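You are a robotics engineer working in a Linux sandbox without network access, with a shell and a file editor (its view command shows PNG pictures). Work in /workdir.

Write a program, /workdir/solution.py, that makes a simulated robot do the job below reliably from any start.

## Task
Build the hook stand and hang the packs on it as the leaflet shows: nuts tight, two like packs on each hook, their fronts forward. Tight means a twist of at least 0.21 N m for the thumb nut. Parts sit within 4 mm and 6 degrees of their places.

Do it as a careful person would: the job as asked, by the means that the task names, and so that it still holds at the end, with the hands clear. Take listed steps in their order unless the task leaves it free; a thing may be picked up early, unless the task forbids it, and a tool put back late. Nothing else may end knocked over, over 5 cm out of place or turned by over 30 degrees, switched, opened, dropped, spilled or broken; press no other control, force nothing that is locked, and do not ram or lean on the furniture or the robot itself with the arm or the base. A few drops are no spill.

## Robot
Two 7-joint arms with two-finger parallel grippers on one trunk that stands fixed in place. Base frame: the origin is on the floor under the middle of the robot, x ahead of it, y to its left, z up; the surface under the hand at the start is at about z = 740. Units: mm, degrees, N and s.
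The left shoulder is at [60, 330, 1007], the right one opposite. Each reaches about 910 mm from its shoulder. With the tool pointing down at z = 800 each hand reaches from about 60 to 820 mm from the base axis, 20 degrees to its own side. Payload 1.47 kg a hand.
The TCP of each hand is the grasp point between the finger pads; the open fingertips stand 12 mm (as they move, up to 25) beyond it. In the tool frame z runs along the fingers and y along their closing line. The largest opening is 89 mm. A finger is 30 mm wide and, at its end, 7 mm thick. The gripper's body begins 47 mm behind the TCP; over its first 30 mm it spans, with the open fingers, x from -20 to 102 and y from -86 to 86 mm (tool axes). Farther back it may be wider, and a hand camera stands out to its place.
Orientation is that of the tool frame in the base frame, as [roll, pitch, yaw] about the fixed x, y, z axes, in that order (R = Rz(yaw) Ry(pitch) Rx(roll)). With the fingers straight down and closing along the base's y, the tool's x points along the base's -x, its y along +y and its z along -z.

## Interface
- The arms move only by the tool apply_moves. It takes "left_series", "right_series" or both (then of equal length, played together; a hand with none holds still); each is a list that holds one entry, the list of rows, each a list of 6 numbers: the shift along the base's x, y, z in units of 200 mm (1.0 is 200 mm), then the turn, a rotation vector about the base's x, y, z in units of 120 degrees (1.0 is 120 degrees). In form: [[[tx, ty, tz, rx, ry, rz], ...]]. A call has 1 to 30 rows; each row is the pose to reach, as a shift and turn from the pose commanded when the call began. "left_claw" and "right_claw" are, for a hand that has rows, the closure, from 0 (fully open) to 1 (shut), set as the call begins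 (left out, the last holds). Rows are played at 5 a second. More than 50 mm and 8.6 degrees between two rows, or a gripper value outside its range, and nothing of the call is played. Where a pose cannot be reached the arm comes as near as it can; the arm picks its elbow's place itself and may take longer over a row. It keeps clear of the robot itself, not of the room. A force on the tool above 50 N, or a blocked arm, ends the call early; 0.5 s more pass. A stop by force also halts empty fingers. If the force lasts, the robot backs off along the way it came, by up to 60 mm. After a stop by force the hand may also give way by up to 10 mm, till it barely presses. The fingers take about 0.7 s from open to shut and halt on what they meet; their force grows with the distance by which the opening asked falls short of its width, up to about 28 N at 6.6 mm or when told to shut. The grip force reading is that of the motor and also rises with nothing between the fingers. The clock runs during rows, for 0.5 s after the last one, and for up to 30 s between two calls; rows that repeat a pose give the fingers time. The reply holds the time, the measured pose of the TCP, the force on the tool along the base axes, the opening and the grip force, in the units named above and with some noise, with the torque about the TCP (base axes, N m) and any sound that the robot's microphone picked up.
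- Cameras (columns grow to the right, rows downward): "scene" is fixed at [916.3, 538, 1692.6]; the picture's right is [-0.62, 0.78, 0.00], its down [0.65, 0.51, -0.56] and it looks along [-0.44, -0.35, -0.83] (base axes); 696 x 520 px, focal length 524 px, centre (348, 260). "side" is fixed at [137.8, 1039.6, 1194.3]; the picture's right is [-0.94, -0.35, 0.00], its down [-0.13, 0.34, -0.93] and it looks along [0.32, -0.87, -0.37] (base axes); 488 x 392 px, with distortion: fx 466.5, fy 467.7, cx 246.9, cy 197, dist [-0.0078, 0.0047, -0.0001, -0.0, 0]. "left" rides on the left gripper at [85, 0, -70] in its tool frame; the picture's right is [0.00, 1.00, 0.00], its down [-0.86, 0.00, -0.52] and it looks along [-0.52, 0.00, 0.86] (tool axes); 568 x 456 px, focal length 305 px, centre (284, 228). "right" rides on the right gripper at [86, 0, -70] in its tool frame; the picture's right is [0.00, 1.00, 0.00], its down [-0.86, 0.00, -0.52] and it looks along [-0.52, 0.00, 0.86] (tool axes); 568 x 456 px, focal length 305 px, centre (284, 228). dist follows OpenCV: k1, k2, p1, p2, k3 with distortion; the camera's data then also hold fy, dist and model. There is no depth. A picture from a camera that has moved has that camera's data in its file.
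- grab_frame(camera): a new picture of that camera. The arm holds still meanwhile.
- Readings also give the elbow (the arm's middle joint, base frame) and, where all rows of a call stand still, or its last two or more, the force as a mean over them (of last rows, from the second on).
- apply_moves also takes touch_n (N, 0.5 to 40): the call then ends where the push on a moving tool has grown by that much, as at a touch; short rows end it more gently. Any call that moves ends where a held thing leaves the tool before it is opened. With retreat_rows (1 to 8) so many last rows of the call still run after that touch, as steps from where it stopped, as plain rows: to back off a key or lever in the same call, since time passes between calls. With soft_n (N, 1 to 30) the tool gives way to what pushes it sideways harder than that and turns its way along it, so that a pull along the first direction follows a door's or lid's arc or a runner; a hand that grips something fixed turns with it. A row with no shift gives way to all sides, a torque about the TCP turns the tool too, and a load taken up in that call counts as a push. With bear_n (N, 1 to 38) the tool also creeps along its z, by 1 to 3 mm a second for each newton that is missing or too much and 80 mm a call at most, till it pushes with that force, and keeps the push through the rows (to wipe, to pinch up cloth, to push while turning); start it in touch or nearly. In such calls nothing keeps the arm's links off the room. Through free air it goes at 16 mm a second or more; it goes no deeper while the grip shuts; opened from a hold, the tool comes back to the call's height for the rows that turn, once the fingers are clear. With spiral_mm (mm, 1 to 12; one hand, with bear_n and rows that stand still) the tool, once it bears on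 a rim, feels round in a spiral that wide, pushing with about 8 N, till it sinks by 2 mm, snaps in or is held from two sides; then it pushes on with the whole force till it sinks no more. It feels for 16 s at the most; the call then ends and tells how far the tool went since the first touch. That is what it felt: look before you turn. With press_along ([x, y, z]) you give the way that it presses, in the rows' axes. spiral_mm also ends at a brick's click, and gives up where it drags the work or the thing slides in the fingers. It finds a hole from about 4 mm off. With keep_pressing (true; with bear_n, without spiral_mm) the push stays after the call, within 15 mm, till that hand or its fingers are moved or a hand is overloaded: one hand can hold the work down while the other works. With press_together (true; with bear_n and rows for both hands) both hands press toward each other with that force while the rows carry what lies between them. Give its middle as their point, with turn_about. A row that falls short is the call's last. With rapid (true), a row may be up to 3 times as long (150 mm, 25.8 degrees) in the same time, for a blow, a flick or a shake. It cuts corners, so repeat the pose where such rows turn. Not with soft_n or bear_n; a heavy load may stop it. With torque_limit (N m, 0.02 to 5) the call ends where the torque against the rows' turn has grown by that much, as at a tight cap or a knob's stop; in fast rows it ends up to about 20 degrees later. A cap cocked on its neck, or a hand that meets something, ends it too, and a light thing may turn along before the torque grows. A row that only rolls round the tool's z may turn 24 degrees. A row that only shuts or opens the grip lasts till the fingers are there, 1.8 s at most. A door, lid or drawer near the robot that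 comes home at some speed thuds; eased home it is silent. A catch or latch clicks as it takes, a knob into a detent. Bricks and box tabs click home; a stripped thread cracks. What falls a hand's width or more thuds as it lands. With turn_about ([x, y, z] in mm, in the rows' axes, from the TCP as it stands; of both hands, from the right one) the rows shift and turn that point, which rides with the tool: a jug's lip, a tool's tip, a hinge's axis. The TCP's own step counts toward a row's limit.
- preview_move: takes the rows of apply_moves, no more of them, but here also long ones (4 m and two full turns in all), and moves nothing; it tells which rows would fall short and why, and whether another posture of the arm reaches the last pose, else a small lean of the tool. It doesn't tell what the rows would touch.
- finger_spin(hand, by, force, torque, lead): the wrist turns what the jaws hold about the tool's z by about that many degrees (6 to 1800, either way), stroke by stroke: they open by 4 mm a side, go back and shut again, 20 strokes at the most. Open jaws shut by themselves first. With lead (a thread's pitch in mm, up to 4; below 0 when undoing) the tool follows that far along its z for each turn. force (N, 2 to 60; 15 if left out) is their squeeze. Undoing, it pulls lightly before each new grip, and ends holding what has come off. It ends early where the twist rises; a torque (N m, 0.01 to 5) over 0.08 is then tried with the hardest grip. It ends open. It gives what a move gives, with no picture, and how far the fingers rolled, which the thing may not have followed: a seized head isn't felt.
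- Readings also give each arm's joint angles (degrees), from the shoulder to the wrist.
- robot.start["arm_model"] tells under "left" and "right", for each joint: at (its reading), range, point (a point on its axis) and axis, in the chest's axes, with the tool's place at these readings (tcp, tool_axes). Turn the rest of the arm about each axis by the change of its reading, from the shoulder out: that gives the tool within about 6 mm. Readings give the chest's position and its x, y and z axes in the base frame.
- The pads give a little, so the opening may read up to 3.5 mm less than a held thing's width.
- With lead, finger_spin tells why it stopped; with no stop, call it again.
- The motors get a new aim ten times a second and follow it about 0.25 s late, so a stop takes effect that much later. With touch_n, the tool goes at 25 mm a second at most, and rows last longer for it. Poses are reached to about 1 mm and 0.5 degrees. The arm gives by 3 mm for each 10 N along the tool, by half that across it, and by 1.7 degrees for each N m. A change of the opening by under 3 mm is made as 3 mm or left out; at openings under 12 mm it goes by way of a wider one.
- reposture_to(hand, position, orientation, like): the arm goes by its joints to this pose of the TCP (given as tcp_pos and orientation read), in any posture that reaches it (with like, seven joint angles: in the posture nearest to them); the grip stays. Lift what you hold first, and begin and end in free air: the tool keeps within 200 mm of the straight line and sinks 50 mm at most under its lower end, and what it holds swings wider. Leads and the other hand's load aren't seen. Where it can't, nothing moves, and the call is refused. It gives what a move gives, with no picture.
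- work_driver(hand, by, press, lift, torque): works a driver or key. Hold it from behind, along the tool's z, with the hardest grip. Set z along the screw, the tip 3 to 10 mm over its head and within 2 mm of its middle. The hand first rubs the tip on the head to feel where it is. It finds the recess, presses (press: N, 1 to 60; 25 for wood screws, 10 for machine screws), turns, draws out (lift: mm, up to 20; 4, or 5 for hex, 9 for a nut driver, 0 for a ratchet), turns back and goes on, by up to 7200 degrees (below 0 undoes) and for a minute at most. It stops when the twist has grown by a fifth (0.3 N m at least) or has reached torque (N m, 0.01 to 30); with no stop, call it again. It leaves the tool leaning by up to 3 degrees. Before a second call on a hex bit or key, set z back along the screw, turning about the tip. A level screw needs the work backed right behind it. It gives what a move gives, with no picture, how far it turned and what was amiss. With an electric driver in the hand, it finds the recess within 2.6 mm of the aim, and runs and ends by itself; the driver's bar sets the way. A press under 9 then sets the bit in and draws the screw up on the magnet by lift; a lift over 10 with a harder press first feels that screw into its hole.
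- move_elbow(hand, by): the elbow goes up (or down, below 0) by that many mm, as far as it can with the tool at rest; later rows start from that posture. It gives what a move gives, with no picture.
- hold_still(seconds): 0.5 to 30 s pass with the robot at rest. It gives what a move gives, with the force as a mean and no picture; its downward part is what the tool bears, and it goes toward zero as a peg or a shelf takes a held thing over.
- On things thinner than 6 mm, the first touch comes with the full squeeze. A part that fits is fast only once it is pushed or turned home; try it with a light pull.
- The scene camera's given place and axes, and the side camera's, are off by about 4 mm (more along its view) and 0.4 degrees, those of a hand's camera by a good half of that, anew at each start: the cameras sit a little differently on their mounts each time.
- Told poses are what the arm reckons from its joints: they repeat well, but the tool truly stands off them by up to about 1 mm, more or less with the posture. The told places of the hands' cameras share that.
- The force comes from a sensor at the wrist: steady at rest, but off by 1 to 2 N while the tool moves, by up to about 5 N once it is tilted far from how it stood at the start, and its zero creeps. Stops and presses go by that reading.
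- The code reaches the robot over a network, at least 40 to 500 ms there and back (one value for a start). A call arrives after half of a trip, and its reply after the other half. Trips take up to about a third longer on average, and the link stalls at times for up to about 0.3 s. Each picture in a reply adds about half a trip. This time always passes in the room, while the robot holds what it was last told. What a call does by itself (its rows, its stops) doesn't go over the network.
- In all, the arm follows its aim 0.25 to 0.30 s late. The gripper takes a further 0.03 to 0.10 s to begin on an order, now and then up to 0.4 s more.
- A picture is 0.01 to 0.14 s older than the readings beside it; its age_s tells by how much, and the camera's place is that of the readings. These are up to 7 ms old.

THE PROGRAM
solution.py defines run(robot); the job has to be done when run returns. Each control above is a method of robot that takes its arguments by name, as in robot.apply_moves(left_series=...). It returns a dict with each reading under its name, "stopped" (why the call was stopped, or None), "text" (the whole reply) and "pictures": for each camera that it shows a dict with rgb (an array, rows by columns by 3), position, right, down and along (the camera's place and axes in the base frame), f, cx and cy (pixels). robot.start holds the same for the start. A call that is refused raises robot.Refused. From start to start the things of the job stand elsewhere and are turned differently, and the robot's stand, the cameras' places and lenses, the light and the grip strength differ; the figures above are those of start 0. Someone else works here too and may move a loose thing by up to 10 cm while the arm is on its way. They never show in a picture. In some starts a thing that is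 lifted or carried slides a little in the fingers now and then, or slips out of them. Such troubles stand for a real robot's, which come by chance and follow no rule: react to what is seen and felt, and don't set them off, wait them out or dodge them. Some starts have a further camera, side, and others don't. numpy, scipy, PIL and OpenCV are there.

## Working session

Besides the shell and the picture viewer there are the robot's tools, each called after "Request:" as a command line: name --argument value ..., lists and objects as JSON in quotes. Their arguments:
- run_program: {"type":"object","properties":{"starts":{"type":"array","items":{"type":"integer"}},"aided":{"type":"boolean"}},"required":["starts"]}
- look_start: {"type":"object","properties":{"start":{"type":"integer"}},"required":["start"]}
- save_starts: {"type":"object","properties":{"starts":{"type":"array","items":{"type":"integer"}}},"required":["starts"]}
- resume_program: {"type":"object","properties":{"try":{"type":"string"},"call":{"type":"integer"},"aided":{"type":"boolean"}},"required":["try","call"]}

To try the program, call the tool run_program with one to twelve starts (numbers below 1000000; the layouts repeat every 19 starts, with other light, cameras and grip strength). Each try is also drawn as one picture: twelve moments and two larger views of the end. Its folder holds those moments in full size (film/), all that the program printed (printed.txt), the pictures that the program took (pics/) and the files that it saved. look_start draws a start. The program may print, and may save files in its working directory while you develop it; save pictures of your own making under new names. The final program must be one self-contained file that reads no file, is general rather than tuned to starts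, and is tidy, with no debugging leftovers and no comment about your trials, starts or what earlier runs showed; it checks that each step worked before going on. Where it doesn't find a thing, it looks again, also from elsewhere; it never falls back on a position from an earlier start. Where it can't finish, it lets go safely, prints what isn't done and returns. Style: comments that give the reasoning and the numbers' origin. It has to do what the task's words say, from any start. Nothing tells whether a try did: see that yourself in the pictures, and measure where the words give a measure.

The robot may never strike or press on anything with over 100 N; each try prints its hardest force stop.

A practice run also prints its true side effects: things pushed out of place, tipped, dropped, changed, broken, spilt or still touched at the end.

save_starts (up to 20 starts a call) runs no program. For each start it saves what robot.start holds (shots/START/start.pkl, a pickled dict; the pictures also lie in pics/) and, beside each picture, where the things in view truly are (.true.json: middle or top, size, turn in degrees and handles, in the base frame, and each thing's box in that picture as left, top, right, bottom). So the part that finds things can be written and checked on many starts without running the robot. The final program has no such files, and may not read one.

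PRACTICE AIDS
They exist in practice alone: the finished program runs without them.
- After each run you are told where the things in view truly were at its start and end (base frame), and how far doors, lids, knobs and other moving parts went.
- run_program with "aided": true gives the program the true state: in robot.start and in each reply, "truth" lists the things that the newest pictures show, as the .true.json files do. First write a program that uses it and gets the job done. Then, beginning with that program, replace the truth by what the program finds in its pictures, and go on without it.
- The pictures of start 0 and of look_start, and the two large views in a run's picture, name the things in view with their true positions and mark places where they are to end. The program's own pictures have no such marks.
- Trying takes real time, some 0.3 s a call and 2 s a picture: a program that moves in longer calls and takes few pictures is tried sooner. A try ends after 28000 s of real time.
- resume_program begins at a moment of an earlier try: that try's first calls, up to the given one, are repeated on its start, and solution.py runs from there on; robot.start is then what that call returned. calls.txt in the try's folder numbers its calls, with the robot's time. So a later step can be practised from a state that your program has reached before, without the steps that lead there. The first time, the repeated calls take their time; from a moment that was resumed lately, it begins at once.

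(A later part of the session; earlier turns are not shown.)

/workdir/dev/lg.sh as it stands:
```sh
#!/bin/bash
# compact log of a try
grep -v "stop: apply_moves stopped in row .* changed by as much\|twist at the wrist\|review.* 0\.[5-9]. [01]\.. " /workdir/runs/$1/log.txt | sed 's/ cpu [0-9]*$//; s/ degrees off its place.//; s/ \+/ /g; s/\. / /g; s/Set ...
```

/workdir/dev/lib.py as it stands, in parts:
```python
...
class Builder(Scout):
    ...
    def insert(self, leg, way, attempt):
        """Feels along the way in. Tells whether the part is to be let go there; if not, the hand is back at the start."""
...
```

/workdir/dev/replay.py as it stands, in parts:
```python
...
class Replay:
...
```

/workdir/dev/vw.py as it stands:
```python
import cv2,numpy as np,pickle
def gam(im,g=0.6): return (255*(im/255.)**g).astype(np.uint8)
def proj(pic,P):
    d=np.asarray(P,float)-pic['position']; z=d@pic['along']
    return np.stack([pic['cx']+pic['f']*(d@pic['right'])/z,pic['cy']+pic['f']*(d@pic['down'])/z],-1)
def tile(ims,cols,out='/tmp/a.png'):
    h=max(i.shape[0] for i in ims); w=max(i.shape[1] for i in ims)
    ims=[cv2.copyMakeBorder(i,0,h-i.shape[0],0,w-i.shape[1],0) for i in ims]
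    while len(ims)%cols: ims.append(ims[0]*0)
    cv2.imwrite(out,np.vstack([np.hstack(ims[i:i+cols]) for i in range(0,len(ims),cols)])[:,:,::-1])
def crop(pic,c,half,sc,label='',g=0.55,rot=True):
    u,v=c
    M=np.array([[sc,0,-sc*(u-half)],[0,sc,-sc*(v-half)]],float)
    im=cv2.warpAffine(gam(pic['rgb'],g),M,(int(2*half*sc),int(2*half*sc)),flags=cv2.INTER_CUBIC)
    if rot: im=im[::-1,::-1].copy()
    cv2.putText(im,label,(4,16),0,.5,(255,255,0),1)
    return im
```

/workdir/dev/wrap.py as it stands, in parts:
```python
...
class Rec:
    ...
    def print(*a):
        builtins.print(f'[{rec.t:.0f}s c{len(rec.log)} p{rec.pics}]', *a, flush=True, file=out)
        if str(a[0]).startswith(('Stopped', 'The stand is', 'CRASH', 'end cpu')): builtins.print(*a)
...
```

```bash
cd /workdir && for s in 100 101 103 104 105; do echo == $s; bash dev/lg.sh 022_start$s | grep -v " sits [01]\.[0-9] mm and [0-3]\.\|slipped out\|in hand .* \[ *-\?0.*0.*0.*\] True" | grep -B1 -A1 "!\|DROP\|not where\|stop\|spot\|DRAG\|in hand\| sits " | grep -v '^--' | sed 's/ G \[.*//; s/ p[0-9]*\]/]/' | cut -c1-120; done
```

```text
== 100
[166s c99] left post [555 330 748.] -> left post cost 0.1 tilts 0 0
[183s c108] FORCED DROP post at [582 281 853.]
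[187s c111] The post is not where it was.
[235s c132] left post [555 400 748.] -> left post cost 0.3 tilts 0 0
[277s c152] left post [599 307 748.] -> spot cost 5.0 tilts 0 0
[300s c160] stop: apply_moves stopped in row 14 (left hand): the held thing left the tool; the commanded pose is now the
[300s c160] The post is not where it was.
[331s c175] left post [630 272 748.] -> spot cost 5.0 tilts 0 0
[366s c184] FORCED DROP post at [698 249 804.]
[371s c187] The post is not where it was.
[419s c203] left post [699 246 748.] -> right post cost 21.2 tilts 45 45
[478s c230] left bar [340 -48 740.] -> crossbar cost 2.0 tilts 0 0
[495s c238] FORCED DROP bar at [375 -39 827.]
[499s c241] The bar is not where it was.
[526s c256] left bar [373 -38 740.] -> crossbar cost 11.2 tilts 8 8
[568s c281] left nut [579 231 748.] -> left nut cost 2.3 tilts 3 0
[588s c289] FORCED DROP nut at [555 153 910.]
[593s c292] The nut is not where it was.
[636s c313] left nut [631 90 741.] -> left nut cost 4.2 tilts 2 0
[834s c337] left nut [592 346 748.] -> spot cost 19.1 tilts 19 45
[844s c340] ! the nut or a neighbour has moved.
[850s c346] left nut [592 346 747.] -> spot cost 21.0 tilts 16 45
[884s c359] in hand [ 0.8 -0 0.1] [-0 -4.2 0 ] True
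[884s c359] ! the nut has slid too far in the fingers.
[899s c368] left nut [720 370 741.] -> right nut cost 3.7 tilts 3 0
[904s c371] ! the nut or a neighbour has moved.
[910s c377] left nut [720 370 740.] -> right nut cost 3.8 tilts 0 0
[1109s c407] left hook [362 295 748.] -> hook 1 cost 2.6 tilts 0 0
[1122s c413] stop: apply_moves stopped in row 2 (left hand): the force on the tool passed its limit at 50 N (the reading
[1166s c435] left hook [553 486 740.] -> hook 2 cost 2.6 tilts 0 0
[1265s c492] left hook [264 195 740.] -> hook 4 cost 4.5 tilts 7 8
[1281s c500] stop: apply_moves stopped in row 8 (left hand): the held thing left the tool; the commanded pose is now the
[1281s c500] The hook is not where it was.
[1305s c515] left hook [312 173 751.] -> spot cost 10.1 tilts 0 0
[1352s c534] left hook [293 113 751.] -> spot cost 25.0 tilts 45 45
[1400s c553] left hook [300 100 740.] -> hook 4 cost 2.8 tilts 0 0
[1454s c581] left pink pack [ 342 -253 738.] -> back pink pack cost 4.3 tilts 0 1
[1509s c605] The back pink pack sits 2.3 mm and 0.8
[1509s c605] examine pink pack: moved 3.4 mm 1 deg, up [-0.01 0.01 1 ]
[1584s c641] left blue pack [ 443 -199 740.] -> back blue pack cost 2.8 tilts 0 1
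[1596s c647] FORCED DROP pack at [ 443 -199 746.]
[1600s c650] The blue pack is not where it was.
[1658s c680] right blue pack [ 443 -200 740.] -> back blue pack cost 3.1 tilts 0 1
[1724s c706] The back blue pack sits 2.5 mm and 0.4
[1741s c718] right purple pack [ 528 -242 740.] -> back purple pack cost 5.7 tilts 8 9
[1763s c726] FORCED DROP pack at [ 361 -237 855.]
[1767s c729] The purple pack is not where it was.
[1809s c751] right purple pack [596 -3 740.] -> back purple pack cost 10.7 tilts 8 9
[1866s c778] The hook 1 sits 0.1 mm and 4.0
[1876s c784] right pink pack [ 365 -436 740.] -> front pink pack cost 1.0 tilts 0 1
[1891s c792] stop: apply_moves stopped in row 4 (right hand): the held thing left the tool; the commanded pose is now th
[1891s c792] The pink pack is not where it was.
[1912s c807] right pink pack [ 367 -432 740.] -> front pink pack cost 2.0 tilts 0 1
[1963s c834] The hook 2 sits 0.7 mm and 4.1
[1972s c840] right yellow pack [ 468 -260 740.] -> front yellow pack cost 3.1 tilts 0 1
[2014s c860] right blue pack [ 400 -324 742.] -> front blue pack cost 3.8 tilts 1 1
[2059s c880] right purple pack [ 358 -222 751.] -> spot cost 22.9 tilts 37 52
[2112s c901] right purple pack [ 390 -260 740.] -> front purple pack cost 2.5 tilts 0 1
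== 101
[219s c125] left post [555 229 748.] -> right post cost 2.8 tilts 7 8
[240s c133] FORCED DROP post at [ 565 -124 826.]
[246s c136] The post is not where it was.
[280s c151] left post [ 564 -125 740.] -> right post cost 3.1 tilts 7 8
[299s c159] FORCED DROP post at [ 472 -150 856.]
[303s c162] The post is not where it was.
[364s c185] right post [ 475 -152 747.] -> right post cost 0.2 tilts 0 0
[415s c217] right bar [365 -44 740.] -> crossbar cost 2.1 tilts 0 0
[432s c225] FORCED DROP bar at [466 -61 894.]
[437s c228] The bar is not where it was.
[463s c243] right bar [466 -64 747.] -> crossbar cost 2.4 tilts 0 0
[475s c249] FORCED DROP bar at [466 -64 761.]
[480s c252] The bar is not where it was.
[508s c267] right bar [467 -63 747.] -> crossbar cost 11.3 tilts 22 22
[556s c293] right nut [276 -56 740.] -> left nut cost 3.2 tilts 3 0
[579s c301] FORCED DROP nut at [434 37 857.]
[583s c304] The nut is not where it was.
[614s c325] right nut [468 128 749.] -> left nut cost 3.1 tilts 3 0
[810s c350] right nut [412 97 755.] -> spot cost 8.3 tilts 14 0
[850s c370] examine nut: moved 3.8 mm 0 deg, up [1 0 0.]
[850s c370] right nut [289 8 753.] -> spot cost 27.5 tilts 37 52
[880s c383] in hand [3.8 0 0.8] [ -0 -16.1 0 ] True
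[896s c393] examine nut: moved 8.2 mm 3 deg, up [ 0.01 -0.04 1 ]
[1113s c426] right hook [275 217 740.] -> hook 1 cost 3.5 tilts 0 0
[1137s c436] FORCED DROP hook at [517 20 910.]
[1142s c439] The hook is not where it was.
[1177s c460] right hook [420 200 757.] -> hook 2 cost 9.8 tilts 2 0
== 103
[150s c99] left post [505 350 748.] -> left post cost 0.1 tilts 0 0
[161s c105] FORCED DROP post at [503 351 769.]
[164s c108] The post is not where it was.
[192s c129] left post [505 280 748.] -> left post cost 0.3 tilts 0 0
[225s c148] left post [504 351 748.] -> right post cost 0.5 tilts 0 0
[247s c156] FORCED DROP post at [557 56 850.]
[251s c159] The post is not where it was.
[294s c174] left post [553 59 747.] -> right post cost 21.6 tilts 37 52
[318s c189] ! the left arm finds no way.
[350s c203] examine post: moved 4.9 mm 1 deg, up [-0 -0 1.]
[415s c242] right bar [258 78 740.] -> crossbar cost 2.0 tilts 0 0
[425s c248] stop: apply_moves stopped in row 6 (right hand): the held thing left the tool; the commanded pose is now the
[425s c248] The bar is not where it was.
[443s c263] right bar [259 77 738.] -> crossbar cost 3.7 tilts 0 0
[459s c271] FORCED DROP bar at [297 72 825.]
[463s c274] The bar is not where it was.
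[484s c289] right bar [296 71 744.] -> crossbar cost 9.2 tilts 21 23
[499s c297] FORCED DROP bar at [315 66 801.]
[503s c300] The bar is not where it was.
[530s c315] right bar [308 62 752.] -> crossbar cost 28.3 tilts 24 90
[602s c350] left nut [619 348 740.] -> left nut cost 2.3 tilts 0 0
[620s c358] FORCED DROP nut at [625 256 796.]
[624s c361] The nut is not where it was.
[659s c382] left nut [561 392 740.] -> left nut cost 3.0 tilts 0 0
[676s c390] FORCED DROP nut at [575 356 782.]
[679s c393] The nut is not where it was.
[705s c408] left nut [576 349 739.] -> left nut cost 3.1 tilts 3 0
[1163s c506] left hook [425 397 742.] -> hook 2 cost 3.6 tilts 10 0
[1208s c533] left hook [343 304 748.] -> spot cost 9.3 tilts 0 0
[1240s c552] left hook [271 70 740.] -> hook 3 cost 2.6 tilts 0 0
[1280s c578] left hook [393 247 748.] -> spot cost 8.2 tilts 0 0
[1318s c598] left hook [270 69 740.] -> hook 4 cost 2.3 tilts 0 0
[1658s c790] right yellow pack [ 601 -421 741.] -> front yellow pack cost 2.7 tilts 1 1
[1701s c813] The front yellow pack sits 3.4 mm and 1.4
[1719s c825] The front yellow pack sits 3.7 mm and 1.5
[1719s c825] examine yellow pack: moved 3.2 mm 1 deg, up [-0 0.03 1 ]
[1727s c831] The hook 2 sits 1.1 mm and 4.1
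[1727s c831] right yellow pack [426 15 792.] -> front yellow pack cost 3.5 tilts 2 1
[1757s c852] The hook 3 sits 0.4 mm and 4.1
[1757s c852] examine hook: moved 4.5 mm 1 deg, up [-0.01 0.07 1 ]
[1765s c858] right blue pack [ 430 -288 740.] -> front blue pack cost 2.4 tilts 0 1
[1804s c883] The hook 4 sits 0.7 mm and 4.2
[1804s c883] examine hook: moved 3.9 mm 1 deg, up [-0.01 0.07 1 ]
[1812s c889] right purple pack [ 343 -501 739.] -> front purple pack cost 3.8 tilts 1 1
[1846s c903] in hand [-0.3 0.1 -7.4] [ 0 2.6 -0 ] True
[1884s c932] The front pink pack sits 3.1 mm and 3.0
[1884s c932] examine pink pack: moved 3.9 mm 2 deg, up [0.05 0.02 1 ]
[1921s c958] examine pink pack: moved 5.0 mm 3 deg, up [0.04 0.03 1 ]
[1927s c964] The left nut sits 2.6 mm and 1.2
[1927s c964] examine nut: moved 4.0 mm 0 deg, up [ 0.01 -0.02 1 ]
== 104
[162s c100] left post [654 300 748.] -> left post cost 1.6 tilts 0 0
[179s c109] FORCED DROP post at [665 140 853.]
[183s c112] The post is not where it was.
[221s c133] left post [665 141 748.] -> left post cost 1.8 tilts 0 0
[242s c141] FORCED DROP post at [505 -81 793.]
[246s c144] The post is not where it was.
[277s c159] left post [492 -94 740.] -> left post cost 2.1 tilts 0 0
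[317s c180] left post [655 228 748.] -> right post cost 0.1 tilts 0 0
[333s c189] stop: apply_moves stopped in row 10 (left hand): the held thing left the tool; the commanded pose is now the
[333s c189] The post is not where it was.
[361s c204] left post [627 100 756.] -> right post cost 21.5 tilts 30 60
[411s c231] left bar [408 -81 740.] -> crossbar cost 2.1 tilts 0 0
[451s c257] left nut [621 343 754.] -> spot cost 26.9 tilts 63 30
[468s c265] FORCED DROP nut at [621 331 810.]
[472s c268] The nut is not where it was.
[505s c290] left nut [491 209 748.] -> spot cost 7.0 tilts 3 0
[512s c293] ! the nut or a neighbour has moved.
[517s c299] The nut is not where it was.
[517s c299] ! the nut has to be sought.
[540s c314] left nut [489 441 740.] -> spot cost 2.6 tilts 3 0
[600s c348] right nut [423 -21 739.] -> left nut cost 3.3 tilts 2 0
[612s c354] FORCED DROP nut at [423 -21 760.]
[617s c357] The nut is not where it was.
[635s c372] right nut [422 -27 740.] -> left nut cost 3.2 tilts 2 0
[1108s c479] left hook [497 104 741.] -> hook 3 cost 4.1 tilts 3 0
[1118s c485] FORCED DROP hook at [496 104 747.]
[1169s c516] left hook [479 327 748.] -> hook 4 cost 6.1 tilts 0 0
[1275s c582] right yellow pack [ 525 -486 740.] -> back yellow pack cost 2.8 tilts 0 1
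[1303s c595] in hand [-0 0 -0.2] [ 0.1 3.1 -0.1] True
[1335s c618] right blue pack [ 360 -490 740.] -> back blue pack cost 2.3 tilts 0 1
[1351s c626] FORCED DROP pack at [ 577 -352 851.]
[1354s c629] The blue pack is not where it was.
[1384s c650] right blue pack [ 491 -362 740.] -> back blue pack cost 2.6 tilts 0 1
[1450s c678] right purple pack [ 740 -540 739.] -> spot cost 4.1 tilts 8 8
[1494s c704] right purple pack [ 690 -261 740.] -> back purple pack cost 2.6 tilts 0 1
[1580s c757] right yellow pack [ 522 -593 740.] -> front yellow pack cost 5.0 tilts 0 1
[1622s c777] right blue pack [ 618 -355 751.] -> spot cost 22.0 tilts 22 68
[1675s c804] right blue pack [ 601 -440 740.] -> front blue pack cost 4.8 tilts 8 9
== 105
[162s c99] left post [605 300 748.] -> left post cost 0.1 tilts 0 0
[181s c108] FORCED DROP post at [555 76 852.]
[185s c111] The post is not where it was.
[233s c132] left post [567 152 756.] -> left post cost 13.8 tilts 9 60
[256s c140] FORCED DROP post at [673 26 824.]
[260s c143] The post is not where it was.
[298s c158] left post [605 231 748.] -> left post cost 0.3 tilts 0 0
[338s c177] left post [669 20 748.] -> right post cost 25.4 tilts 36 53
[344s c179] stop: apply_moves stopped in row 20 (left hand): the force on the tool passed its limit at 50 N (the reading
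[344s c179] ! the left arm met something on its way.
[344s c179] left post [669 20 748.] -> right post cost 30.4 tilts 36 53
[347s c181] stop: apply_moves stopped in row 3 (left hand): the force on the tool passed its limit at 56 N (the readings
[347s c181] ! the left arm met something on its way.
[363s c190] The hook is not where it was.
[363s c190] examine base: moved 39.5 mm 5 deg, up [-0 -0 1.]
[401s c206] examine post: moved 15.7 mm 6 deg, up [-0.01 1 0.03]
[401s c206] right post [679 17 748.] -> spot cost 8.3 tilts 2 0
[472s c227] right post [ 417 -264 748.] -> right post cost 20.6 tilts 38 52
[596s c294] left nut [403 405 740.] -> left nut cost 5.1 tilts 3 0
[796s c323] left nut [578 167 748.] -> spot cost 7.0 tilts 3 0
[812s c331] FORCED DROP nut at [577 167 925.]
[816s c334] The nut is not where it was.
[839s c349] The hook is not where it was.
[849s c358] left nut [567 217 762.] -> spot cost 12.1 tilts 0 0
[888s c371] in hand [-4.3 0.3 0.1] [ 0 16.1 0 ] True
[904s c382] examine nut: moved 5.4 mm 4 deg, up [ 1 -0.04 -0.04]
[904s c382] left nut [354 0 755.] -> spot cost 28.0 tilts 33 60
[937s c395] in hand [6.4 0.1 0.1] [ 0 -16.4 0 ] True
[951s c405] examine nut: moved 7.9 mm 3 deg, up [-0.01 0.05 1 ]
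[968s c413] right nut [358 -45 740.] -> right nut cost 1.8 tilts 0 0
[1169s c441] right hook [618 -89 740.] -> spot cost 10.9 tilts 15 15
[1188s c449] FORCED DROP hook at [613 -89 825.]
[1192s c452] The hook is not where it was.
[1259s c494] left hook [421 245 748.] -> hook 1 cost 2.4 tilts 0 0
[1271s c500] FORCED DROP hook at [422 245 770.]
[1275s c503] The hook is not where it was.
[1294s c518] left hook [705 181 740.] -> hook 1 cost 2.6 tilts 0 0
[1498s c629] right pink pack [ 384 -426 740.] -> back pink pack cost 2.1 tilts 0 1
[1524s c641] in hand [ 1.3 -0.3 -1.5] [-0.1 -2 -0 ] True
[1527s c642] FORCED DROP pack at [478 46 805.]
[1531s c645] The pink pack is not where it was.
[1577s c666] right pink pack [465 45 760.] -> spot cost 26.3 tilts 30 68
[1625s c687] right pink pack [ 591 -469 740.] -> back pink pack cost 3.3 tilts 0 1
[1684s c716] The back pink pack sits 2.6 mm and 0.9
[1701s c728] right yellow pack [ 620 -368 740.] -> back yellow pack cost 2.3 tilts 0 1
```

```bash
cd /workdir && for s in 106 107 108 110 111; do echo == $s; bash dev/lg.sh 022_start$s | grep -v " sits [012]\.[0-9] mm and [0-4]\.\|slipped out\|is not where it was\|in hand .* \[ *-\?0.*0.*0.*\] True" | grep "!\|DROP\|stop\|spot\|DRAG\| sits " | sed 's/ G \[.*//; s/ p[0-9]*\]/]/' | cut -c1-110; done; cat dev/calls.py; cat dev/t_noway.py
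```

```text
== 106
[162s c108] FORCED DROP post at [493 161 852.]
[233s c147] FORCED DROP post at [555 280 762.]
[252s c158] ! the post is not seen in the fingers as it was taken.
[268s c169] left post [713 284 748.] -> spot cost 8.0 tilts 0 0
[379s c216] left post [466 152 756.] -> spot cost 8.1 tilts 6 8
[529s c296] FORCED DROP nut at [ 595 -104 754.]
[761s c344] left nut [466 373 748.] -> spot cost 2.8 tilts 2 0
[784s c354] FORCED DROP nut at [600 -50 780.]
[831s c381] right nut [ 548 -121 741.] -> spot cost 12.0 tilts 20 15
[1186s c505] FORCED DROP hook at [560 -72 917.]
[1274s c558] left hook [668 -70 750.] -> spot cost 7.6 tilts 0 0
[1338s c590] right hook [593 83 750.] -> spot cost 27.9 tilts 45 45
[1461s c658] FORCED DROP pack at [411 61 803.]
[1511s c683] right pink pack [397 61 759.] -> spot cost 6.4 tilts 7 0
[1784s c820] right pink pack [301 90 751.] -> spot cost 21.3 tilts 37 52
== 107
[243s c106] ! the post or a neighbour has moved.
[250s c112] ! the post has to be sought.
[337s c143] FORCED DROP post at [737 240 895.]
[449s c172] FORCED DROP post at [ 704 -220 803.]
[490s c192] left DRAG post [794 251 757.] by [ 0 30 0.]
[538s c207] left DRAG post [795 280 757.] by [16 58 0.]
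[579s c220] left DRAG post [805 293 748.] by [-28 106 0.]
[628s c234] left post [776 401 754.] -> spot cost 18.6 tilts 14 15
[752s c297] FORCED DROP bar at [419 35 746.]
[803s c329] left nut [564 403 741.] -> spot cost 3.9 tilts 2 0
[872s c365] FORCED DROP nut at [ 565 -160 857.]
[930s c399] left nut [636 396 742.] -> spot cost 3.5 tilts 1 0
[953s c408] stop: apply_moves stopped in row 11 (left hand): the held thing left the tool; the commanded pose 
[974s c423] left nut [575 -96 758.] -> spot cost 29.7 tilts 60 30
[986s c427] ! the nut or a neighbour has moved.
[995s c433] left nut [576 -95 758.] -> spot cost 34.7 tilts 60 30
[1004s c436] ! the nut or a neighbour has moved.
[1013s c442] left nut [576 -94 756.] -> spot cost 10.8 tilts 1 0
[1047s c452] stop: apply_moves stopped in row 10 (left hand): the held thing left the tool; the commanded pose
[1067s c467] left nut [623 281 748.] -> spot cost 5.2 tilts 3 0
[1317s c527] right nut [481 14 758.] -> spot cost 27.7 tilts 60 30
[1355s c546] right nut [481 18 754.] -> spot cost 24.7 tilts 30 60
[1383s c555] FORCED DROP nut at [478 13 768.]
[1408s c573] right nut [435 22 758.] -> spot cost 29.6 tilts 60 30
[1445s c592] right nut [478 18 754.] -> spot cost 26.0 tilts 30 60
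[1815s c704] FORCED DROP hook at [647 18 926.]
[1866s c731] left hook [773 323 740.] -> spot cost 4.7 tilts 0 0
[1990s c794] left hook [558 -15 750.] -> spot cost 15.5 tilts 30 30
[2040s c815] left hook [464 -26 750.] -> spot cost 21.2 tilts 30 60
[2210s c896] right yellow pack [ 664 -287 740.] -> spot cost 2.6 tilts 8 8
[2344s c957] stop: apply_moves stopped in row 4 (right hand): the held thing left the tool; the commanded pose
[2562s c1070] right yellow pack [ 452 -374 740.] -> spot cost 0.3 tilts 0 0
[2702s c1137] right purple pack [ 766 -431 740.] -> spot cost 2.2 tilts 0 0
== 108
[179s c106] FORCED DROP post at [654 331 755.]
[187s c112] FORCED DROP post at [660 291 835.]
[287s c157] left post [701 281 748.] -> spot cost 8.6 tilts 0 0
[410s c213] FORCED DROP bar at [441 31 754.]
[677s c287] left nut [528 206 753.] -> spot cost 27.2 tilts 37 53
[696s c295] FORCED DROP nut at [526 125 801.]
[721s c313] left nut [520 147 753.] -> spot cost 31.7 tilts 61 30
[1023s c394] FORCED DROP hook at [666 239 850.]
[1067s c424] left hook [612 155 748.] -> spot cost 16.2 tilts 17 15
[1201s c487] left hook [426 444 750.] -> spot cost 23.1 tilts 38 53
[1293s c529] left hook [405 70 750.] -> spot cost 21.9 tilts 30 60
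[1505s c628] left yellow pack [709 62 740.] -> spot cost 21.6 tilts 45 45
[1751s c739] FORCED DROP pack at [ 480 -414 753.]
== 110
[360s c200] FORCED DROP post at [ 552 -118 850.]
[402s c221] ! the post or a neighbour has moved.
[409s c227] left post [ 552 -110 749.] -> spot cost 5.7 tilts 2 0
[441s c235] FORCED DROP post at [ 553 -114 791.]
[534s c268] ! the left arm finds no way.
[933s c386] FORCED DROP nut at [584 95 850.]
[960s c404] right nut [602 147 761.] -> spot cost 28.9 tilts 47 30
[1009s c425] right nut [599 49 754.] -> spot cost 25.4 tilts 37 52
[1415s c547] stop: apply_moves stopped in row 3 (left hand): the held thing left the tool; the commanded pose 
[1464s c577] left hook [440 296 748.] -> spot cost 6.3 tilts 0 0
[1536s c608] FORCED DROP hook at [ 490 -110 884.]
[1569s c628] left hook [458 105 753.] -> spot cost 25.3 tilts 22 45
[1630s c649] left hook [589 47 752.] -> spot cost 29.8 tilts 45 45
[1665s c662] FORCED DROP hook at [734 258 790.]
[2085s c860] FORCED DROP pack at [ 308 -361 760.]
== 111
[181s c110] FORCED DROP post at [598 129 781.]
[242s c145] FORCED DROP post at [ 615 -163 756.]
[325s c198] FORCED DROP nut at [465 56 796.]
[369s c228] FORCED DROP nut at [455 489 746.]
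[614s c287] ! the nut or a neighbour has moved.
[992s c407] left hook [445 314 748.] -> spot cost 3.3 tilts 0 0
[1053s c441] FORCED DROP hook at [359 66 760.]
[1479s c668] FORCED DROP pack at [ 453 -159 798.]
"""calls.py try from to: the recorded calls"""
import sys; sys.path.insert(0,'/workdir/dev')
from replay import *
R=Replay(sys.argv[1]); np.set_printoptions(suppress=True,linewidth=200); p=0
for i,(n,a,r) in enumerate(R.log,1):
    if not isinstance(r,str): p+=len(r['pictures'])
    if int(sys.argv[2])<=i<=int(sys.argv[3]):
        if isinstance(r,str): print(i,n,r); continue
        if n=='preview_move': print(i,'preview',r['text'][:150]) if 'every' not in r['text'] else 0; continue
        if n=='grab_frame': print(i,'pic',p-1); continue
        h=a.get('hand') or ('left' if 'left_series' in a else 'right'); rows=a.get(h+'_series',[[]])[0]
        o={k:(round(89*(1-v),1) if 'claw' in k else v) for k,v in a.items() if 'series' not in k and k not in('hand','like','position','orientation')}
        print(i,n[:6],len(rows),np.round(np.array(rows[-1][:3])*200,1) if rows else '',o,'tcp',np.round(r[h+'_tcp_pos'],1),'F',np.round(r[h+'_wrist_force'],1),'open',r[h+'_opening'],'g',r[h+'_grasp_force'],(r['stopped'] or '')[:int(sys.argv[4]) if len(sys.argv)>4 else 60],r.get('sound','') or '')
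"""replays a try and pickles the routing problems that had no answer"""
import sys; sys.path.insert(0,'/workdir/dev')
from replay import *
name=sys.argv[1]; m=module(name); m.print=lambda *a:None; m.PATIENCE=5; rows=m.Router.rows; out=[]
def keep(s,**k):
    r=rows(s,**k)
    if r is None:
        a=s.arm; W=s.world
        out.append(dict(name=name,arm=a.name,aim=a.aim,q=a.q,goal=s.goal,opening=s.opening,table=W.table.V[:4,:2],things=[(t.kind.name,t.colour,t.T,bool(t.slot)) for t in W.things],load=a.load and (W.things.index(a.load.thing),a.load.G,a.load.width)))
        print('no way',a.aim[:3,3].round(),s.goal[:3,3].round(),a.q.round(),s.a.round(),s.b.round(),[np.round(e[1:],1) for e in s.ends],flush=True)
    return r
m.Router.rows=keep
replay(name,int(sys.argv[2]),m)
pickle.dump(out,open(f'/workdir/dev/noway_{name}.pkl','wb'))
```

```bash
cd /workdir && python dev/calls.py 022_start102 189 270 | cut -c1-230; echo; python dev/calls.py 022_start105 174 183 100| cut -c1-250; echo; python dev/calls.py 022_start100 407 420 200| cut -c1-350
```

```text
189 pic 50
191 apply_ 19 [193.4 113.7 -75.3] {'left_claw': 32.0} tcp [751.6 147.9 817.9] F [0.6 1.3 0.2] open 31.6 g 0.1  
192 pic 51
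193 apply_ 13 [ -3.2 -38.3 -39.8] {'touch_n': 5} tcp [748.8 108.9 777.8] F [0.7 1.4 0.3] open 31.6 g 0.1  
194 apply_ 2 [0. 0. 0.] {'left_claw': 8.0} tcp [748.8 109.  777.9] F [0.7 1.2 0.1] open 15.9 g 22.0  
195 apply_ 7 [ 0.  0. 42.] {'touch_n': 8} tcp [748.1 109.7 820.3] F [ 0.7  1.5 -0.6] open 15.9 g 21.6  
197 apply_ 30 [-155.5  241.1   28.5] {} tcp [593.4 350.9 848.3] F [-0.6 -1.7 -1.2] open 15.9 g 21.6  
198 apply_ 14 [-84.3  61.3 -44.9] {} tcp [509.3 411.3 803.6] F [ 0.2 -3.5 -1. ] open 15.9 g 21.3  
199 pic 52
200 apply_ 13 [ -0.1   0.2 -33. ] {'touch_n': 7} tcp [509.1 412.6 772.3] F [-1.  -3.1  4.3] open 15.9 g 22.0  
201 apply_ 2 [0.1 0.4 1.2] {} tcp [509.2 412.6 772.3] F [-0.2 -3.4  2.4] open 15.9 g 22.2  
202 apply_ 2 [0. 0. 0.] {'left_claw': 28.0} tcp [509.2 412.4 771.5] F [ 0.2 -3.3 -0.3] open 28.4 g 0.2  
203 apply_ 5 [-9.2 -5.4 10.6] {} tcp [499.6 407.4 782.7] F [ 0.5 -3.5 -0.4] open 28.4 g 0.0  
204 apply_ 4 [-24.4 -14.3  28.2] {} tcp [475.9 392.5 810.9] F [ 0.3 -3.6 -0.5] open 28.4 g 0.0  
206 apply_ 10 [100.6  50.4  72.6] {'left_claw': 89.0} tcp [576.  443.4 883.1] F [-0.1 -0.1  0.3] open 88.8 g 0.0  
207 pic 53
208 preview left hand would fall short: row 5, 6, 7, 8, 9 (row 5: joint 6, 7 at its end (1 is at the shoulder); short by 8.0 mm and 7.0 degrees; another posture o
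209 preview left hand would fall short: row 6, 7, 8, 9, 10, 11 (row 6: joint 6, 7 at its end (1 is at the shoulder); short by 10.0 mm and 8.0 degrees; another pos
210 preview left hand would fall short: row 5, 6, 7, 8, 9, 10, 11, 12 (row 5: joint 6, 7 at its end (1 is at the shoulder); short by 8.0 mm and 7.0 degrees; anoth
211 preview left hand would fall short: row 5, 6, 7, 8, 9, 10, 11, 12, 13 (row 5: joint 6, 7 at its end (1 is at the shoulder); short by 8.0 mm and 7.0 degrees; a
212 preview left hand would fall short: row 6 (row 6: joint 5, 6 at its end (1 is at the shoulder); short by 37.0 mm and 0.0 degrees; another posture of the arm r
213 preview left hand would fall short: row 6 (row 6: joint 5, 6 at its end (1 is at the shoulder); short by 39.0 mm and 0.0 degrees; another posture of the arm r
214 preview left hand would fall short: row 6, 7 (row 6: joint 5, 6 at its end (1 is at the shoulder); short by 6.0 mm and 0.0 degrees; another posture of the arm
215 preview left hand would fall short: row 5, 6 (row 5: joint 5, 6 at its end (1 is at the shoulder); short by 15.0 mm and 0.0 degrees; another posture of the ar
216 preview left hand would fall short: row 5, 6, 7, 8, 9 (row 5: joint 6, 7 at its end (1 is at the shoulder); short by 8.0 mm and 7.0 degrees; another posture o
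217 preview left hand would fall short: row 6, 7, 8, 9, 10, 11 (row 6: joint 6, 7 at its end (1 is at the shoulder); short by 10.0 mm and 8.0 degrees; another pos
218 preview left hand would fall short: row 5, 6, 7, 8, 9, 10, 11, 12 (row 5: joint 6, 7 at its end (1 is at the shoulder); short by 8.0 mm and 7.0 degrees; anoth
219 preview left hand would fall short: row 5, 6, 7, 8, 9, 10, 11, 12, 13 (row 5: joint 6, 7 at its end (1 is at the shoulder); short by 8.0 mm and 7.0 degrees; a
221 apply_ 2 [0. 0. 0.] {} tcp [576.1 443.3 883.2] F [0.  0.1 0.4] open 88.8 g 0.2  
222 pic 54
223 preview left hand would fall short: row 5, 6, 7, 8, 9 (row 5: joint 6, 7 at its end (1 is at the shoulder); short by 8.0 mm and 6.0 degrees; another posture o
224 preview left hand would fall short: row 6, 7, 8, 9, 10, 11 (row 6: joint 6, 7 at its end (1 is at the shoulder); short by 10.0 mm and 8.0 degrees; another pos
225 preview left hand would fall short: row 5, 6, 7, 8, 9, 10, 11, 12 (row 5: joint 6, 7 at its end (1 is at the shoulder); short by 8.0 mm and 7.0 degrees; anoth
226 preview left hand would fall short: row 5, 6, 7, 8, 9, 10, 11, 12, 13 (row 5: joint 6, 7 at its end (1 is at the shoulder); short by 8.0 mm and 7.0 degrees; a
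227 preview left hand would fall short: row 6 (row 6: joint 5, 6 at its end (1 is at the shoulder); short by 37.0 mm and 0.0 degrees; another posture of the arm r
228 preview left hand would fall short: row 6 (row 6: joint 5, 6 at its end (1 is at the shoulder); short by 39.0 mm and 0.0 degrees; another posture of the arm r
229 preview left hand would fall short: row 6, 7 (row 6: joint 5, 6 at its end (1 is at the shoulder); short by 7.0 mm and 0.0 degrees; another posture of the arm
230 preview left hand would fall short: row 5, 6 (row 5: joint 5, 6 at its end (1 is at the shoulder); short by 11.0 mm and 0.0 degrees; another posture of the ar
231 preview left hand would fall short: row 5, 6, 7, 8, 9 (row 5: joint 6, 7 at its end (1 is at the shoulder); short by 8.0 mm and 6.0 degrees; another posture o
232 preview left hand would fall short: row 6, 7, 8, 9, 10, 11 (row 6: joint 6, 7 at its end (1 is at the shoulder); short by 10.0 mm and 8.0 degrees; another pos
233 preview left hand would fall short: row 5, 6, 7, 8, 9, 10, 11, 12 (row 5: joint 6, 7 at its end (1 is at the shoulder); short by 8.0 mm and 7.0 degrees; anoth
234 preview left hand would fall short: row 5, 6, 7, 8, 9, 10, 11, 12, 13 (row 5: joint 6, 7 at its end (1 is at the shoulder); short by 8.0 mm and 7.0 degrees; a
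236 apply_ 2 [ 0.  -0.   0.1] {} tcp [576.1 443.3 883.2] F [0.  0.  0.3] open 88.8 g 0.1  
237 pic 55
238 preview left hand would fall short: row 5, 6, 7, 8, 9 (row 5: joint 6, 7 at its end (1 is at the shoulder); short by 8.0 mm and 6.0 degrees; another posture o
239 preview left hand would fall short: row 6, 7, 8, 9, 10, 11 (row 6: joint 6, 7 at its end (1 is at the shoulder); short by 10.0 mm and 8.0 degrees; another pos
240 preview left hand would fall short: row 5, 6, 7, 8, 9, 10, 11, 12 (row 5: joint 6, 7 at its end (1 is at the shoulder); short by 8.0 mm and 7.0 degrees; anoth
241 preview left hand would fall short: row 5, 6, 7, 8, 9, 10, 11, 12, 13 (row 5: joint 6, 7 at its end (1 is at the shoulder); short by 8.0 mm and 7.0 degrees; a
242 preview left hand would fall short: row 6 (row 6: joint 5, 6 at its end (1 is at the shoulder); short by 37.0 mm and 0.0 degrees; another posture of the arm r
243 preview left hand would fall short: row 6 (row 6: joint 5, 6 at its end (1 is at the shoulder); short by 39.0 mm and 0.0 degrees; another posture of the arm r
244 preview left hand would fall short: row 6, 7 (row 6: joint 5, 6 at its end (1 is at the shoulder); short by 7.0 mm and 0.0 degrees; another posture of the arm
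245 preview left hand would fall short: row 5, 6 (row 5: joint 5, 6 at its end (1 is at the shoulder); short by 11.0 mm and 0.0 degrees; another posture of the ar
246 preview left hand would fall short: row 5, 6, 7, 8, 9 (row 5: joint 6, 7 at its end (1 is at the shoulder); short by 8.0 mm and 6.0 degrees; another posture o
247 preview left hand would fall short: row 6, 7, 8, 9, 10, 11 (row 6: joint 6, 7 at its end (1 is at the shoulder); short by 10.0 mm and 8.0 degrees; another pos
248 preview left hand would fall short: row 5, 6, 7, 8, 9, 10, 11, 12 (row 5: joint 6, 7 at its end (1 is at the shoulder); short by 8.0 mm and 7.0 degrees; anoth
249 preview left hand would fall short: row 5, 6, 7, 8, 9, 10, 11, 12, 13 (row 5: joint 6, 7 at its end (1 is at the shoulder); short by 8.0 mm and 7.0 degrees; a
251 apply_ 2 [ 0.  -0.   0.1] {} tcp [575.9 443.2 883.1] F [-0.1  0.   0.3] open 88.8 g 0.1  
252 pic 56
253 preview left hand would fall short: row 5, 6, 7, 8, 9 (row 5: joint 6, 7 at its end (1 is at the shoulder); short by 8.0 mm and 6.0 degrees; another posture o
254 preview left hand would fall short: row 6, 7, 8, 9, 10, 11 (row 6: joint 6, 7 at its end (1 is at the shoulder); short by 10.0 mm and 8.0 degrees; another pos
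255 preview left hand would fall short: row 5, 6, 7, 8, 9, 10, 11, 12 (row 5: joint 6, 7 at its end (1 is at the shoulder); short by 8.0 mm and 7.0 degrees; anoth
256 preview left hand would fall short: row 5, 6, 7, 8, 9, 10, 11, 12, 13 (row 5: joint 6, 7 at its end (1 is at the shoulder); short by 8.0 mm and 7.0 degrees; a
257 preview left hand would fall short: row 6 (row 6: joint 5, 6 at its end (1 is at the shoulder); short by 32.0 mm and 0.0 degrees; another posture of the arm r
258 preview left hand would fall short: row 6 (row 6: joint 5, 6 at its end (1 is at the shoulder); short by 39.0 mm and 0.0 degrees; another posture of the arm r
259 preview left hand would fall short: row 6, 7 (row 6: joint 5, 6 at its end (1 is at the shoulder); short by 7.0 mm and 0.0 degrees; another posture of the arm
260 preview left hand would fall short: row 5, 6 (row 5: joint 5, 6 at its end (1 is at the shoulder); short by 15.0 mm and 0.0 degrees; another posture of the ar
261 preview left hand would fall short: row 5, 6, 7, 8, 9 (row 5: joint 6, 7 at its end (1 is at the shoulder); short by 8.0 mm and 6.0 degrees; another posture o
262 preview left hand would fall short: row 6, 7, 8, 9, 10, 11 (row 6: joint 6, 7 at its end (1 is at the shoulder); short by 10.0 mm and 8.0 degrees; another pos
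263 preview left hand would fall short: row 5, 6, 7, 8, 9, 10, 11, 12 (row 5: joint 6, 7 at its end (1 is at the shoulder); short by 8.0 mm and 7.0 degrees; anoth
264 preview left hand would fall short: row 5, 6, 7, 8, 9, 10, 11, 12, 13 (row 5: joint 6, 7 at its end (1 is at the shoulder); short by 8.0 mm and 7.0 degrees; a
266 apply_ 2 [ 0.1 -0.   0.1] {} tcp [576.  443.3 883.2] F [-0.1  0.1  0.1] open 88.8 g 0.0  
267 pic 57
269 apply_ 10 [-21.8  68.  -21.3] {} tcp [552.7 510.  862.3] F [0.1 0.8 0.4] open 88.8 g 0.2  
270 pic 58

174 pic 46
176 apply_ 10 [-35.6 -15.6  -9.9] {} tcp [526.6  28.7 893.3] F [-0.3  0.1 -0.3] open 88.8 g 0.1  
177 pic 47
179 apply_ 20 [ 29.4  92.3 -76.2] {'left_claw': 23.0} tcp [567.9 108.7 910.4] F [-1.5 -1.4  1.2] open 35.3 g 0.1 stopped in row 20 (left hand): the force on the tool passed its limit at 50 N (the readings are from 
181 apply_ 4 [-12.   12.6 -93.3] {'left_claw': 23.0} tcp [574.  103.8 904.4] F [-0.3 -0.1  2.8] open 23.2 g 0.4 stopped in row 3 (left hand): the force on the tool passed its limit at 56 N (the readings are from  
183 apply_ 17 [-274.   456.2  175.6] {} tcp [ 298.7  561.8 1078.4] F [-0.2  0.1 -0.3] open 23.2 g 0.0  

407 pic 100
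409 apply_ 12 [-36.1 -13.2 -59. ] {'left_claw': 38.8} tcp [361.7 295.1 840. ] F [-0.3  0.4  1.3] open 39.3 g 0.1  
410 pic 101
411 apply_ 14 [  0.   -0.1 -55. ] {'touch_n': 5} tcp [362.  294.5 785.4] F [-0.3  0.5  1.3] open 39.3 g 0.0  
412 apply_ 2 [0. 0. 0.] {'left_claw': 14.8} tcp [362.  294.6 785.5] F [-0.3  0.3  1.4] open 22.8 g 27.9  
413 apply_ 3 [ 9.8  2.2 60. ] {'rapid': True} tcp [367.9 296.1 806.1] F [-0.1 -0.2  5.4] open 23.1 g 27.3 stopped in row 2 (left hand): the force on the tool passed its limit at 50 N (the readings are from after the stop); the commanded pose is now the measured one 
414 apply_ 7 [ 0.  0. 42.] {'touch_n': 8} tcp [366.5 296.8 845.9] F [-0.6  0.5  0.8] open 23.1 g 27.5  
416 apply_ 30 [   7.2 -129.3   30. ] {} tcp [374.  167.4 875.5] F [-0.3  0.5  1.2] open 23.1 g 28.0  
417 apply_ 29 [130.5 -37.8  73.8] {} tcp [504.6 129.3 950.1] F [-0.4  0.4  1. ] open 22.8 g 27.9  
418 pic 102
419 apply_ 16 [ -0.    0.2 -39.5] {'touch_n': 7} tcp [504.9 130.  913. ] F [-1.1  0.9  6.4] open 22.8 g 27.7  
420 apply_ 2 [0.3 0.3 2.1] {} tcp [504.9 129.9 913.1] F [-1.   0.6  4. ] open 22.8 g 27.6  
```

```bash
cd /workdir && python - <<'EOF'
import sys; sys.path.insert(0,'dev')
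from replay import *
np.set_printoptions(suppress=True,linewidth=200)
R=Replay('022_start102')
print(R.start['arm_model']['left']['range'])
for i,(n,a,r) in enumerate(R.log,1):
    if isinstance(r,str): continue
    if 176<=i<=300 and n=='apply_moves': print(i,np.round(r['left_tcp_pos']),np.round(r['left_orientation']),np.round(r['left_joint angles']),np.round(r['left_elbow']))
    if i in (208,212,220,271,283): print(i,r['text'][:600])
R=Replay('022_start105')
for i,(n,a,r) in enumerate(R.log,1):
    if isinstance(r,str): continue
    if 172<=i<=183 and n=='apply_moves': print(i,np.round(r['left_tcp_pos']),np.round(r['left_orientation']),np.round(r['left_joint angles']),np.round(r['left_elbow']))
    if i in (179,181): print(r['text'][:900]); print(np.round(np.array(a['left_series'][0])*[200,200,200,120,120,120]))
EOF
cat dev/film.py; python dev/film.py 022_start105:46 022_start105:47 022_start105:48 022_start105:49
```

```text
[[-175.0, 175.0], [-116.0, 118.0], [-175.0, 175.0], [-3.0, 181.0], [-175.0, 175.0], [-95.0, 178.0], [-175.0, 175.0]]
177 [608.  98. 896.] [-166.   30. -157.] [ -8.  17.  32. 120. -58.  22. -90.] [ 193.  320. 1273.]
178 [557.  70. 882.] [ 180.   53. -176.] [   6.   13.   28.  129. -104.   35.  -54.] [ 167.  293. 1282.]
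180 [558.  70. 838.] [ 180.   53. -177.] [   8.   20.   27.  128. -112.   38.  -46.] [ 198.  287. 1267.]
181 [558.  70. 838.] [ 180.   53. -177.] [   8.   20.   27.  128. -112.   38.  -46.] [ 198.  287. 1267.]
182 [546.  69. 846.] [ 180.   53. -177.] [   8.   17.   28.  130. -110.   38.  -46.] [ 185.  288. 1274.]
183 [514.  67. 871.] [ 180.   53. -177.] [   8.    9.   30.  136. -104.   36.  -48.] [ 146.  291. 1289.]
185 [567.  72. 903.] [180.   0. 180.] [  -6.   27.   39.   98.  -19.   61. -140.] [ 233.  314. 1249.]
188 [558.  34. 894.] [ 180.   20. -120.] [ 19.  29.  23.  93. -34.  68. -65.] [ 228.  251. 1240.]
191 [752. 148. 818.] [164. -41. -71.] [-12.  68.  32.  52.  16.  66. -82.] [ 347.  362. 1078.]
193 [749. 109. 778.] [164. -41. -71.] [ -8.  72.  31.  52.  16.  61. -82.] [ 353.  344. 1057.]
194 [749. 109. 778.] [164. -41. -71.] [ -8.  72.  31.  52.  16.  61. -82.] [ 353.  344. 1057.]
195 [748. 110. 820.] [164. -41. -71.] [ -9.  67.  32.  53.  16.  64. -79.] [ 348.  347. 1081.]
197 [593. 351. 848.] [-180.  -33.   -1.] [ -4.  12.   7. 140.  30.  -5. -30.] [ 172.  332. 1283.]
198 [509. 411. 804.] [-180.  -45.   30.] [  9.  21.  -1. 154.  41. -42.  -4.] [ 214.  306. 1261.]
200 [509. 413. 772.] [-180.  -45.   30.] [  9.  29.  -2. 153.  36. -46.   3.] [ 246.  303. 1238.]
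201 [509. 413. 772.] [-180.  -45.   30.] [  9.  29.  -2. 153.  35. -46.   3.] [ 246.  304. 1238.]
202 [509. 412. 772.] [-180.  -45.   30.] [  8.  29.  -2. 153.  35. -46.   3.] [ 247.  304. 1237.]
203 [500. 407. 783.] [-180.  -45.   30.] [ 10.  26.  -1. 156.  38. -46.   2.] [ 233.  301. 1247.]
204 [476. 392. 811.] [-180.  -45.   30.] [ 14.  17.  -0. 161.  46. -44.  -2.] [ 193.  296. 1271.]
206 [576. 443. 883.] [-180.    0.   20.] [ -27.   52.   34.   60.  153.  -75. -157.] [ 303.  422. 1153.]
208 left hand would fall short: row 5, 6, 7, 8, 9 (row 5: joint 6, 7 at its end (1 is at the shoulder); short by 8.0 mm and 7.0 degrees; another posture of the arm reaches the last pose)
212 left hand would fall short: row 6 (row 6: joint 5, 6 at its end (1 is at the shoulder); short by 37.0 mm and 0.0 degrees; another posture of the arm reaches the last pose)
220 every row is in reach
221 [576. 443. 883.] [180.   0.  20.] [ -27.   52.   34.   60.  153.  -75. -157.] [ 303.  422. 1153.]
236 [576. 443. 883.] [180.   0.  20.] [ -27.   52.   34.   60.  153.  -75. -157.] [ 303.  422. 1153.]
251 [576. 443. 883.] [180.   0.  20.] [ -29.   53.   37.   60.  150.  -75. -156.] [ 302.  426. 1152.]
266 [576. 443. 883.] [180.   0.  20.] [ -29.   53.   37.   60.  150.  -75. -156.] [ 302.  426. 1152.]
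269 [553. 510. 862.] [180.  20.  80.] [ -33.   74.   35.   25.  163.  -94. -119.] [ 323.  463. 1047.]
271 left hand would fall short: row 1, 2, 3, 4, 5, 6, 7, 8 (row 1: joint 6 at its end (1 is at the shoulder); short by 10.0 mm and 7.0 degrees; another posture of the arm reaches the last pose)
283 left hand would fall short: row 1, 2, 3, 4, 5, 6, 7, 8 (row 1: joint 6 at its end (1 is at the shoulder); short by 10.0 mm and 7.0 degrees; another posture of the arm reaches the last pose)
173 [562.  44. 902.] [180.  -0. -80.] [ -7.  32.  46.  95. -25.  64. -35.] [ 249.  316. 1237.]
176 [527.  29. 893.] [ 180.   20. -140.] [ -4.  27.  51. 106. -47.  63. -72.] [ 226.  302. 1252.]
179 [568. 109. 910.] [-177.  -39.  -44.] [-44.  14.  68. 138.  14.  -1. -39.] [ 160.  359. 1286.]
t: 343.8
left_tcp_pos: [567.9, 108.7, 910.4]
left_orientation: [-177.0, -39.0, -44.5]
left_wrist_force: [-1.5, -1.4, 1.2]
left_wrist_torque: [0.05, -0.1, 0.09]
left_opening: 35.3
left_grasp_force: 0.1
left_joint angles: [-43.8, 14.3, 67.7, 138.1, 14.1, -0.8, -38.8]
left_elbow: [160.1, 358.9, 1285.9]
right_tcp_pos: [299.7, -559.8, 1080.1]
right_orientation: [179.9, 0.0, 80.0]
right_wrist_force: [0.1, 0.5, 0.0]
right_wrist_torque: [-0.06, 0.03, -0.02]
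right_opening: 88.8
right_grasp_force: 0.0
right_joint angles: [-59.0, -29.2, 11.4, 125.1, 5.6, 83.6, -129.6]
right_elbow: [18.0, -241.0, 1288.1]
left joints allow a turn about the tool's z of: [200.0, -250.0]
chest position: [-0.1, -0.1, 1007.0]
chest axes: [[1.0, 0.0, 0.0002], [0.0, 1.0, 0.0002], [-0.0002, -0.0002, 1.0]]
stops so far: 1, the hardest at 50 N
stopped in row 20 (left hand): the force on the tool passed its limit at 50 N (the r
[[ -0.  -0.  14.  -0.   0.   0.]
 [ -0.  -0.  14.  -0.   0.   0.]
 [  3.   6.  14.  -4.  -2.   6.]
 [  5.  12.  14.  -9.  -3.  12.]
 [  7.  18.  14. -13.  -4.  17.]
 [ 10.  24.  14. -17.  -5.  23.]
 [ 12.  30.  14. -21.  -6.  29.]
 [ 14.  37.  14. -26.  -7.  35.]
 [ 16.  43.  14. -30.  -7.  41.]
 [ 18.  49.  14. -34.  -7.  47.]
 [ 20.  55.  14. -39.  -7.  53.]
 [ 22.  61.  14. -43.  -6.  59.]
 [ 23.  67.  14. -47.  -5.  65.]
 [ 25.  74.  14. -51.  -4.  71.]
 [ 26.  80.  14. -55.  -3.  77.]
 [ 28.  86.  14. -59.  -1.  83.]
 [ 29.  92.  14. -63.   0.  89.]
 [ 29.  92. -31. -63.   0.  89.]
 [ 29.  92. -76. -63.   0.  89.]
 [ 29.  92. -76. -63.   0.  89.]]
181 [574. 104. 904.] [-177.  -40.  -45.] [-40.  17.  64. 137.  12.  -2. -39.] [ 173.  364. 1280.]
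t: 347.3
left_tcp_pos: [574.0, 103.8, 904.4]
left_orientation: [-177.1, -39.9, -45.4]
left_wrist_force: [-0.3, -0.1, 2.8]
left_wrist_torque: [-0.11, -0.05, 0.01]
left_opening: 23.2
left_grasp_force: 0.4
left_joint angles: [-40.2, 17.0, 64.0, 137.1, 12.0, -2.5, -39.0]
left_elbow: [173.0, 364.2, 1280.0]
right_tcp_pos: [299.8, -559.9, 1080.0]
right_orientation: [179.9, 0.0, 80.0]
right_wrist_force: [0.3, -0.1, 0.2]
right_wrist_torque: [0.02, 0.06, -0.01]
right_opening: 88.8
right_grasp_force: 0.1
right_joint angles: [-59.0, -29.2, 11.4, 125.1, 5.6, 83.6, -129.6]
right_elbow: [18.0, -241.0, 1288.1]
left joints allow a turn about the tool's z of: [210.0, -260.0]
chest position: [-0.0, -0.0, 1007.0]
chest axes: [[1.0, 0.0, 0.0001], [0.0, 1.0, 0.0001], [-0.0001, -0.0001, 1.0]]
stops so far: 2, the hardest at 56 N
stopped in row 3 (left hand): the force on the tool passed its limit at 56 N (the 
[[ -4.   4. -31.   0.   1.   0.]
 [ -8.   8. -62.   0.   2.   0.]
 [-12.  13. -93.   1.   3.   1.]
 [-12.  13. -93.   1.   3.   1.]]
183 [ 299.  562. 1078.] [-180.    0.  -80.] [-152.   50.  135.  123.  -33.   96.  -89.] [-102.  458. 1222.]
import sys,glob,cv2,numpy as np
sys.path.insert(0,'/workdir/dev')
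from vw import *
ims=[]
for a in sys.argv[1:]:
    name,k=a.split(':'); fs=sorted(glob.glob(f'/workdir/runs/{name}/'+('film/*.png' if k[0]=='f' else 'pics/*.png')))
    if k[0]=='f': f=fs[int(k[1:])]
    else:
        from replay import Replay
        f=Replay(name).files[int(k)]
    print(f); im=gam(cv2.imread(f)[...,::-1],.7); cv2.putText(im,a,(4,16),0,.5,(255,255,0),1); ims.append(im)
tile(ims,min(len(ims),3) if len(ims)!=4 else 2)
/workdir/runs/022_start105/pics/202_left.png
/workdir/runs/022_start105/pics/205_left.png
/workdir/runs/022_start105/pics/216_right.png
/workdir/runs/022_start105/pics/219_right.png
```

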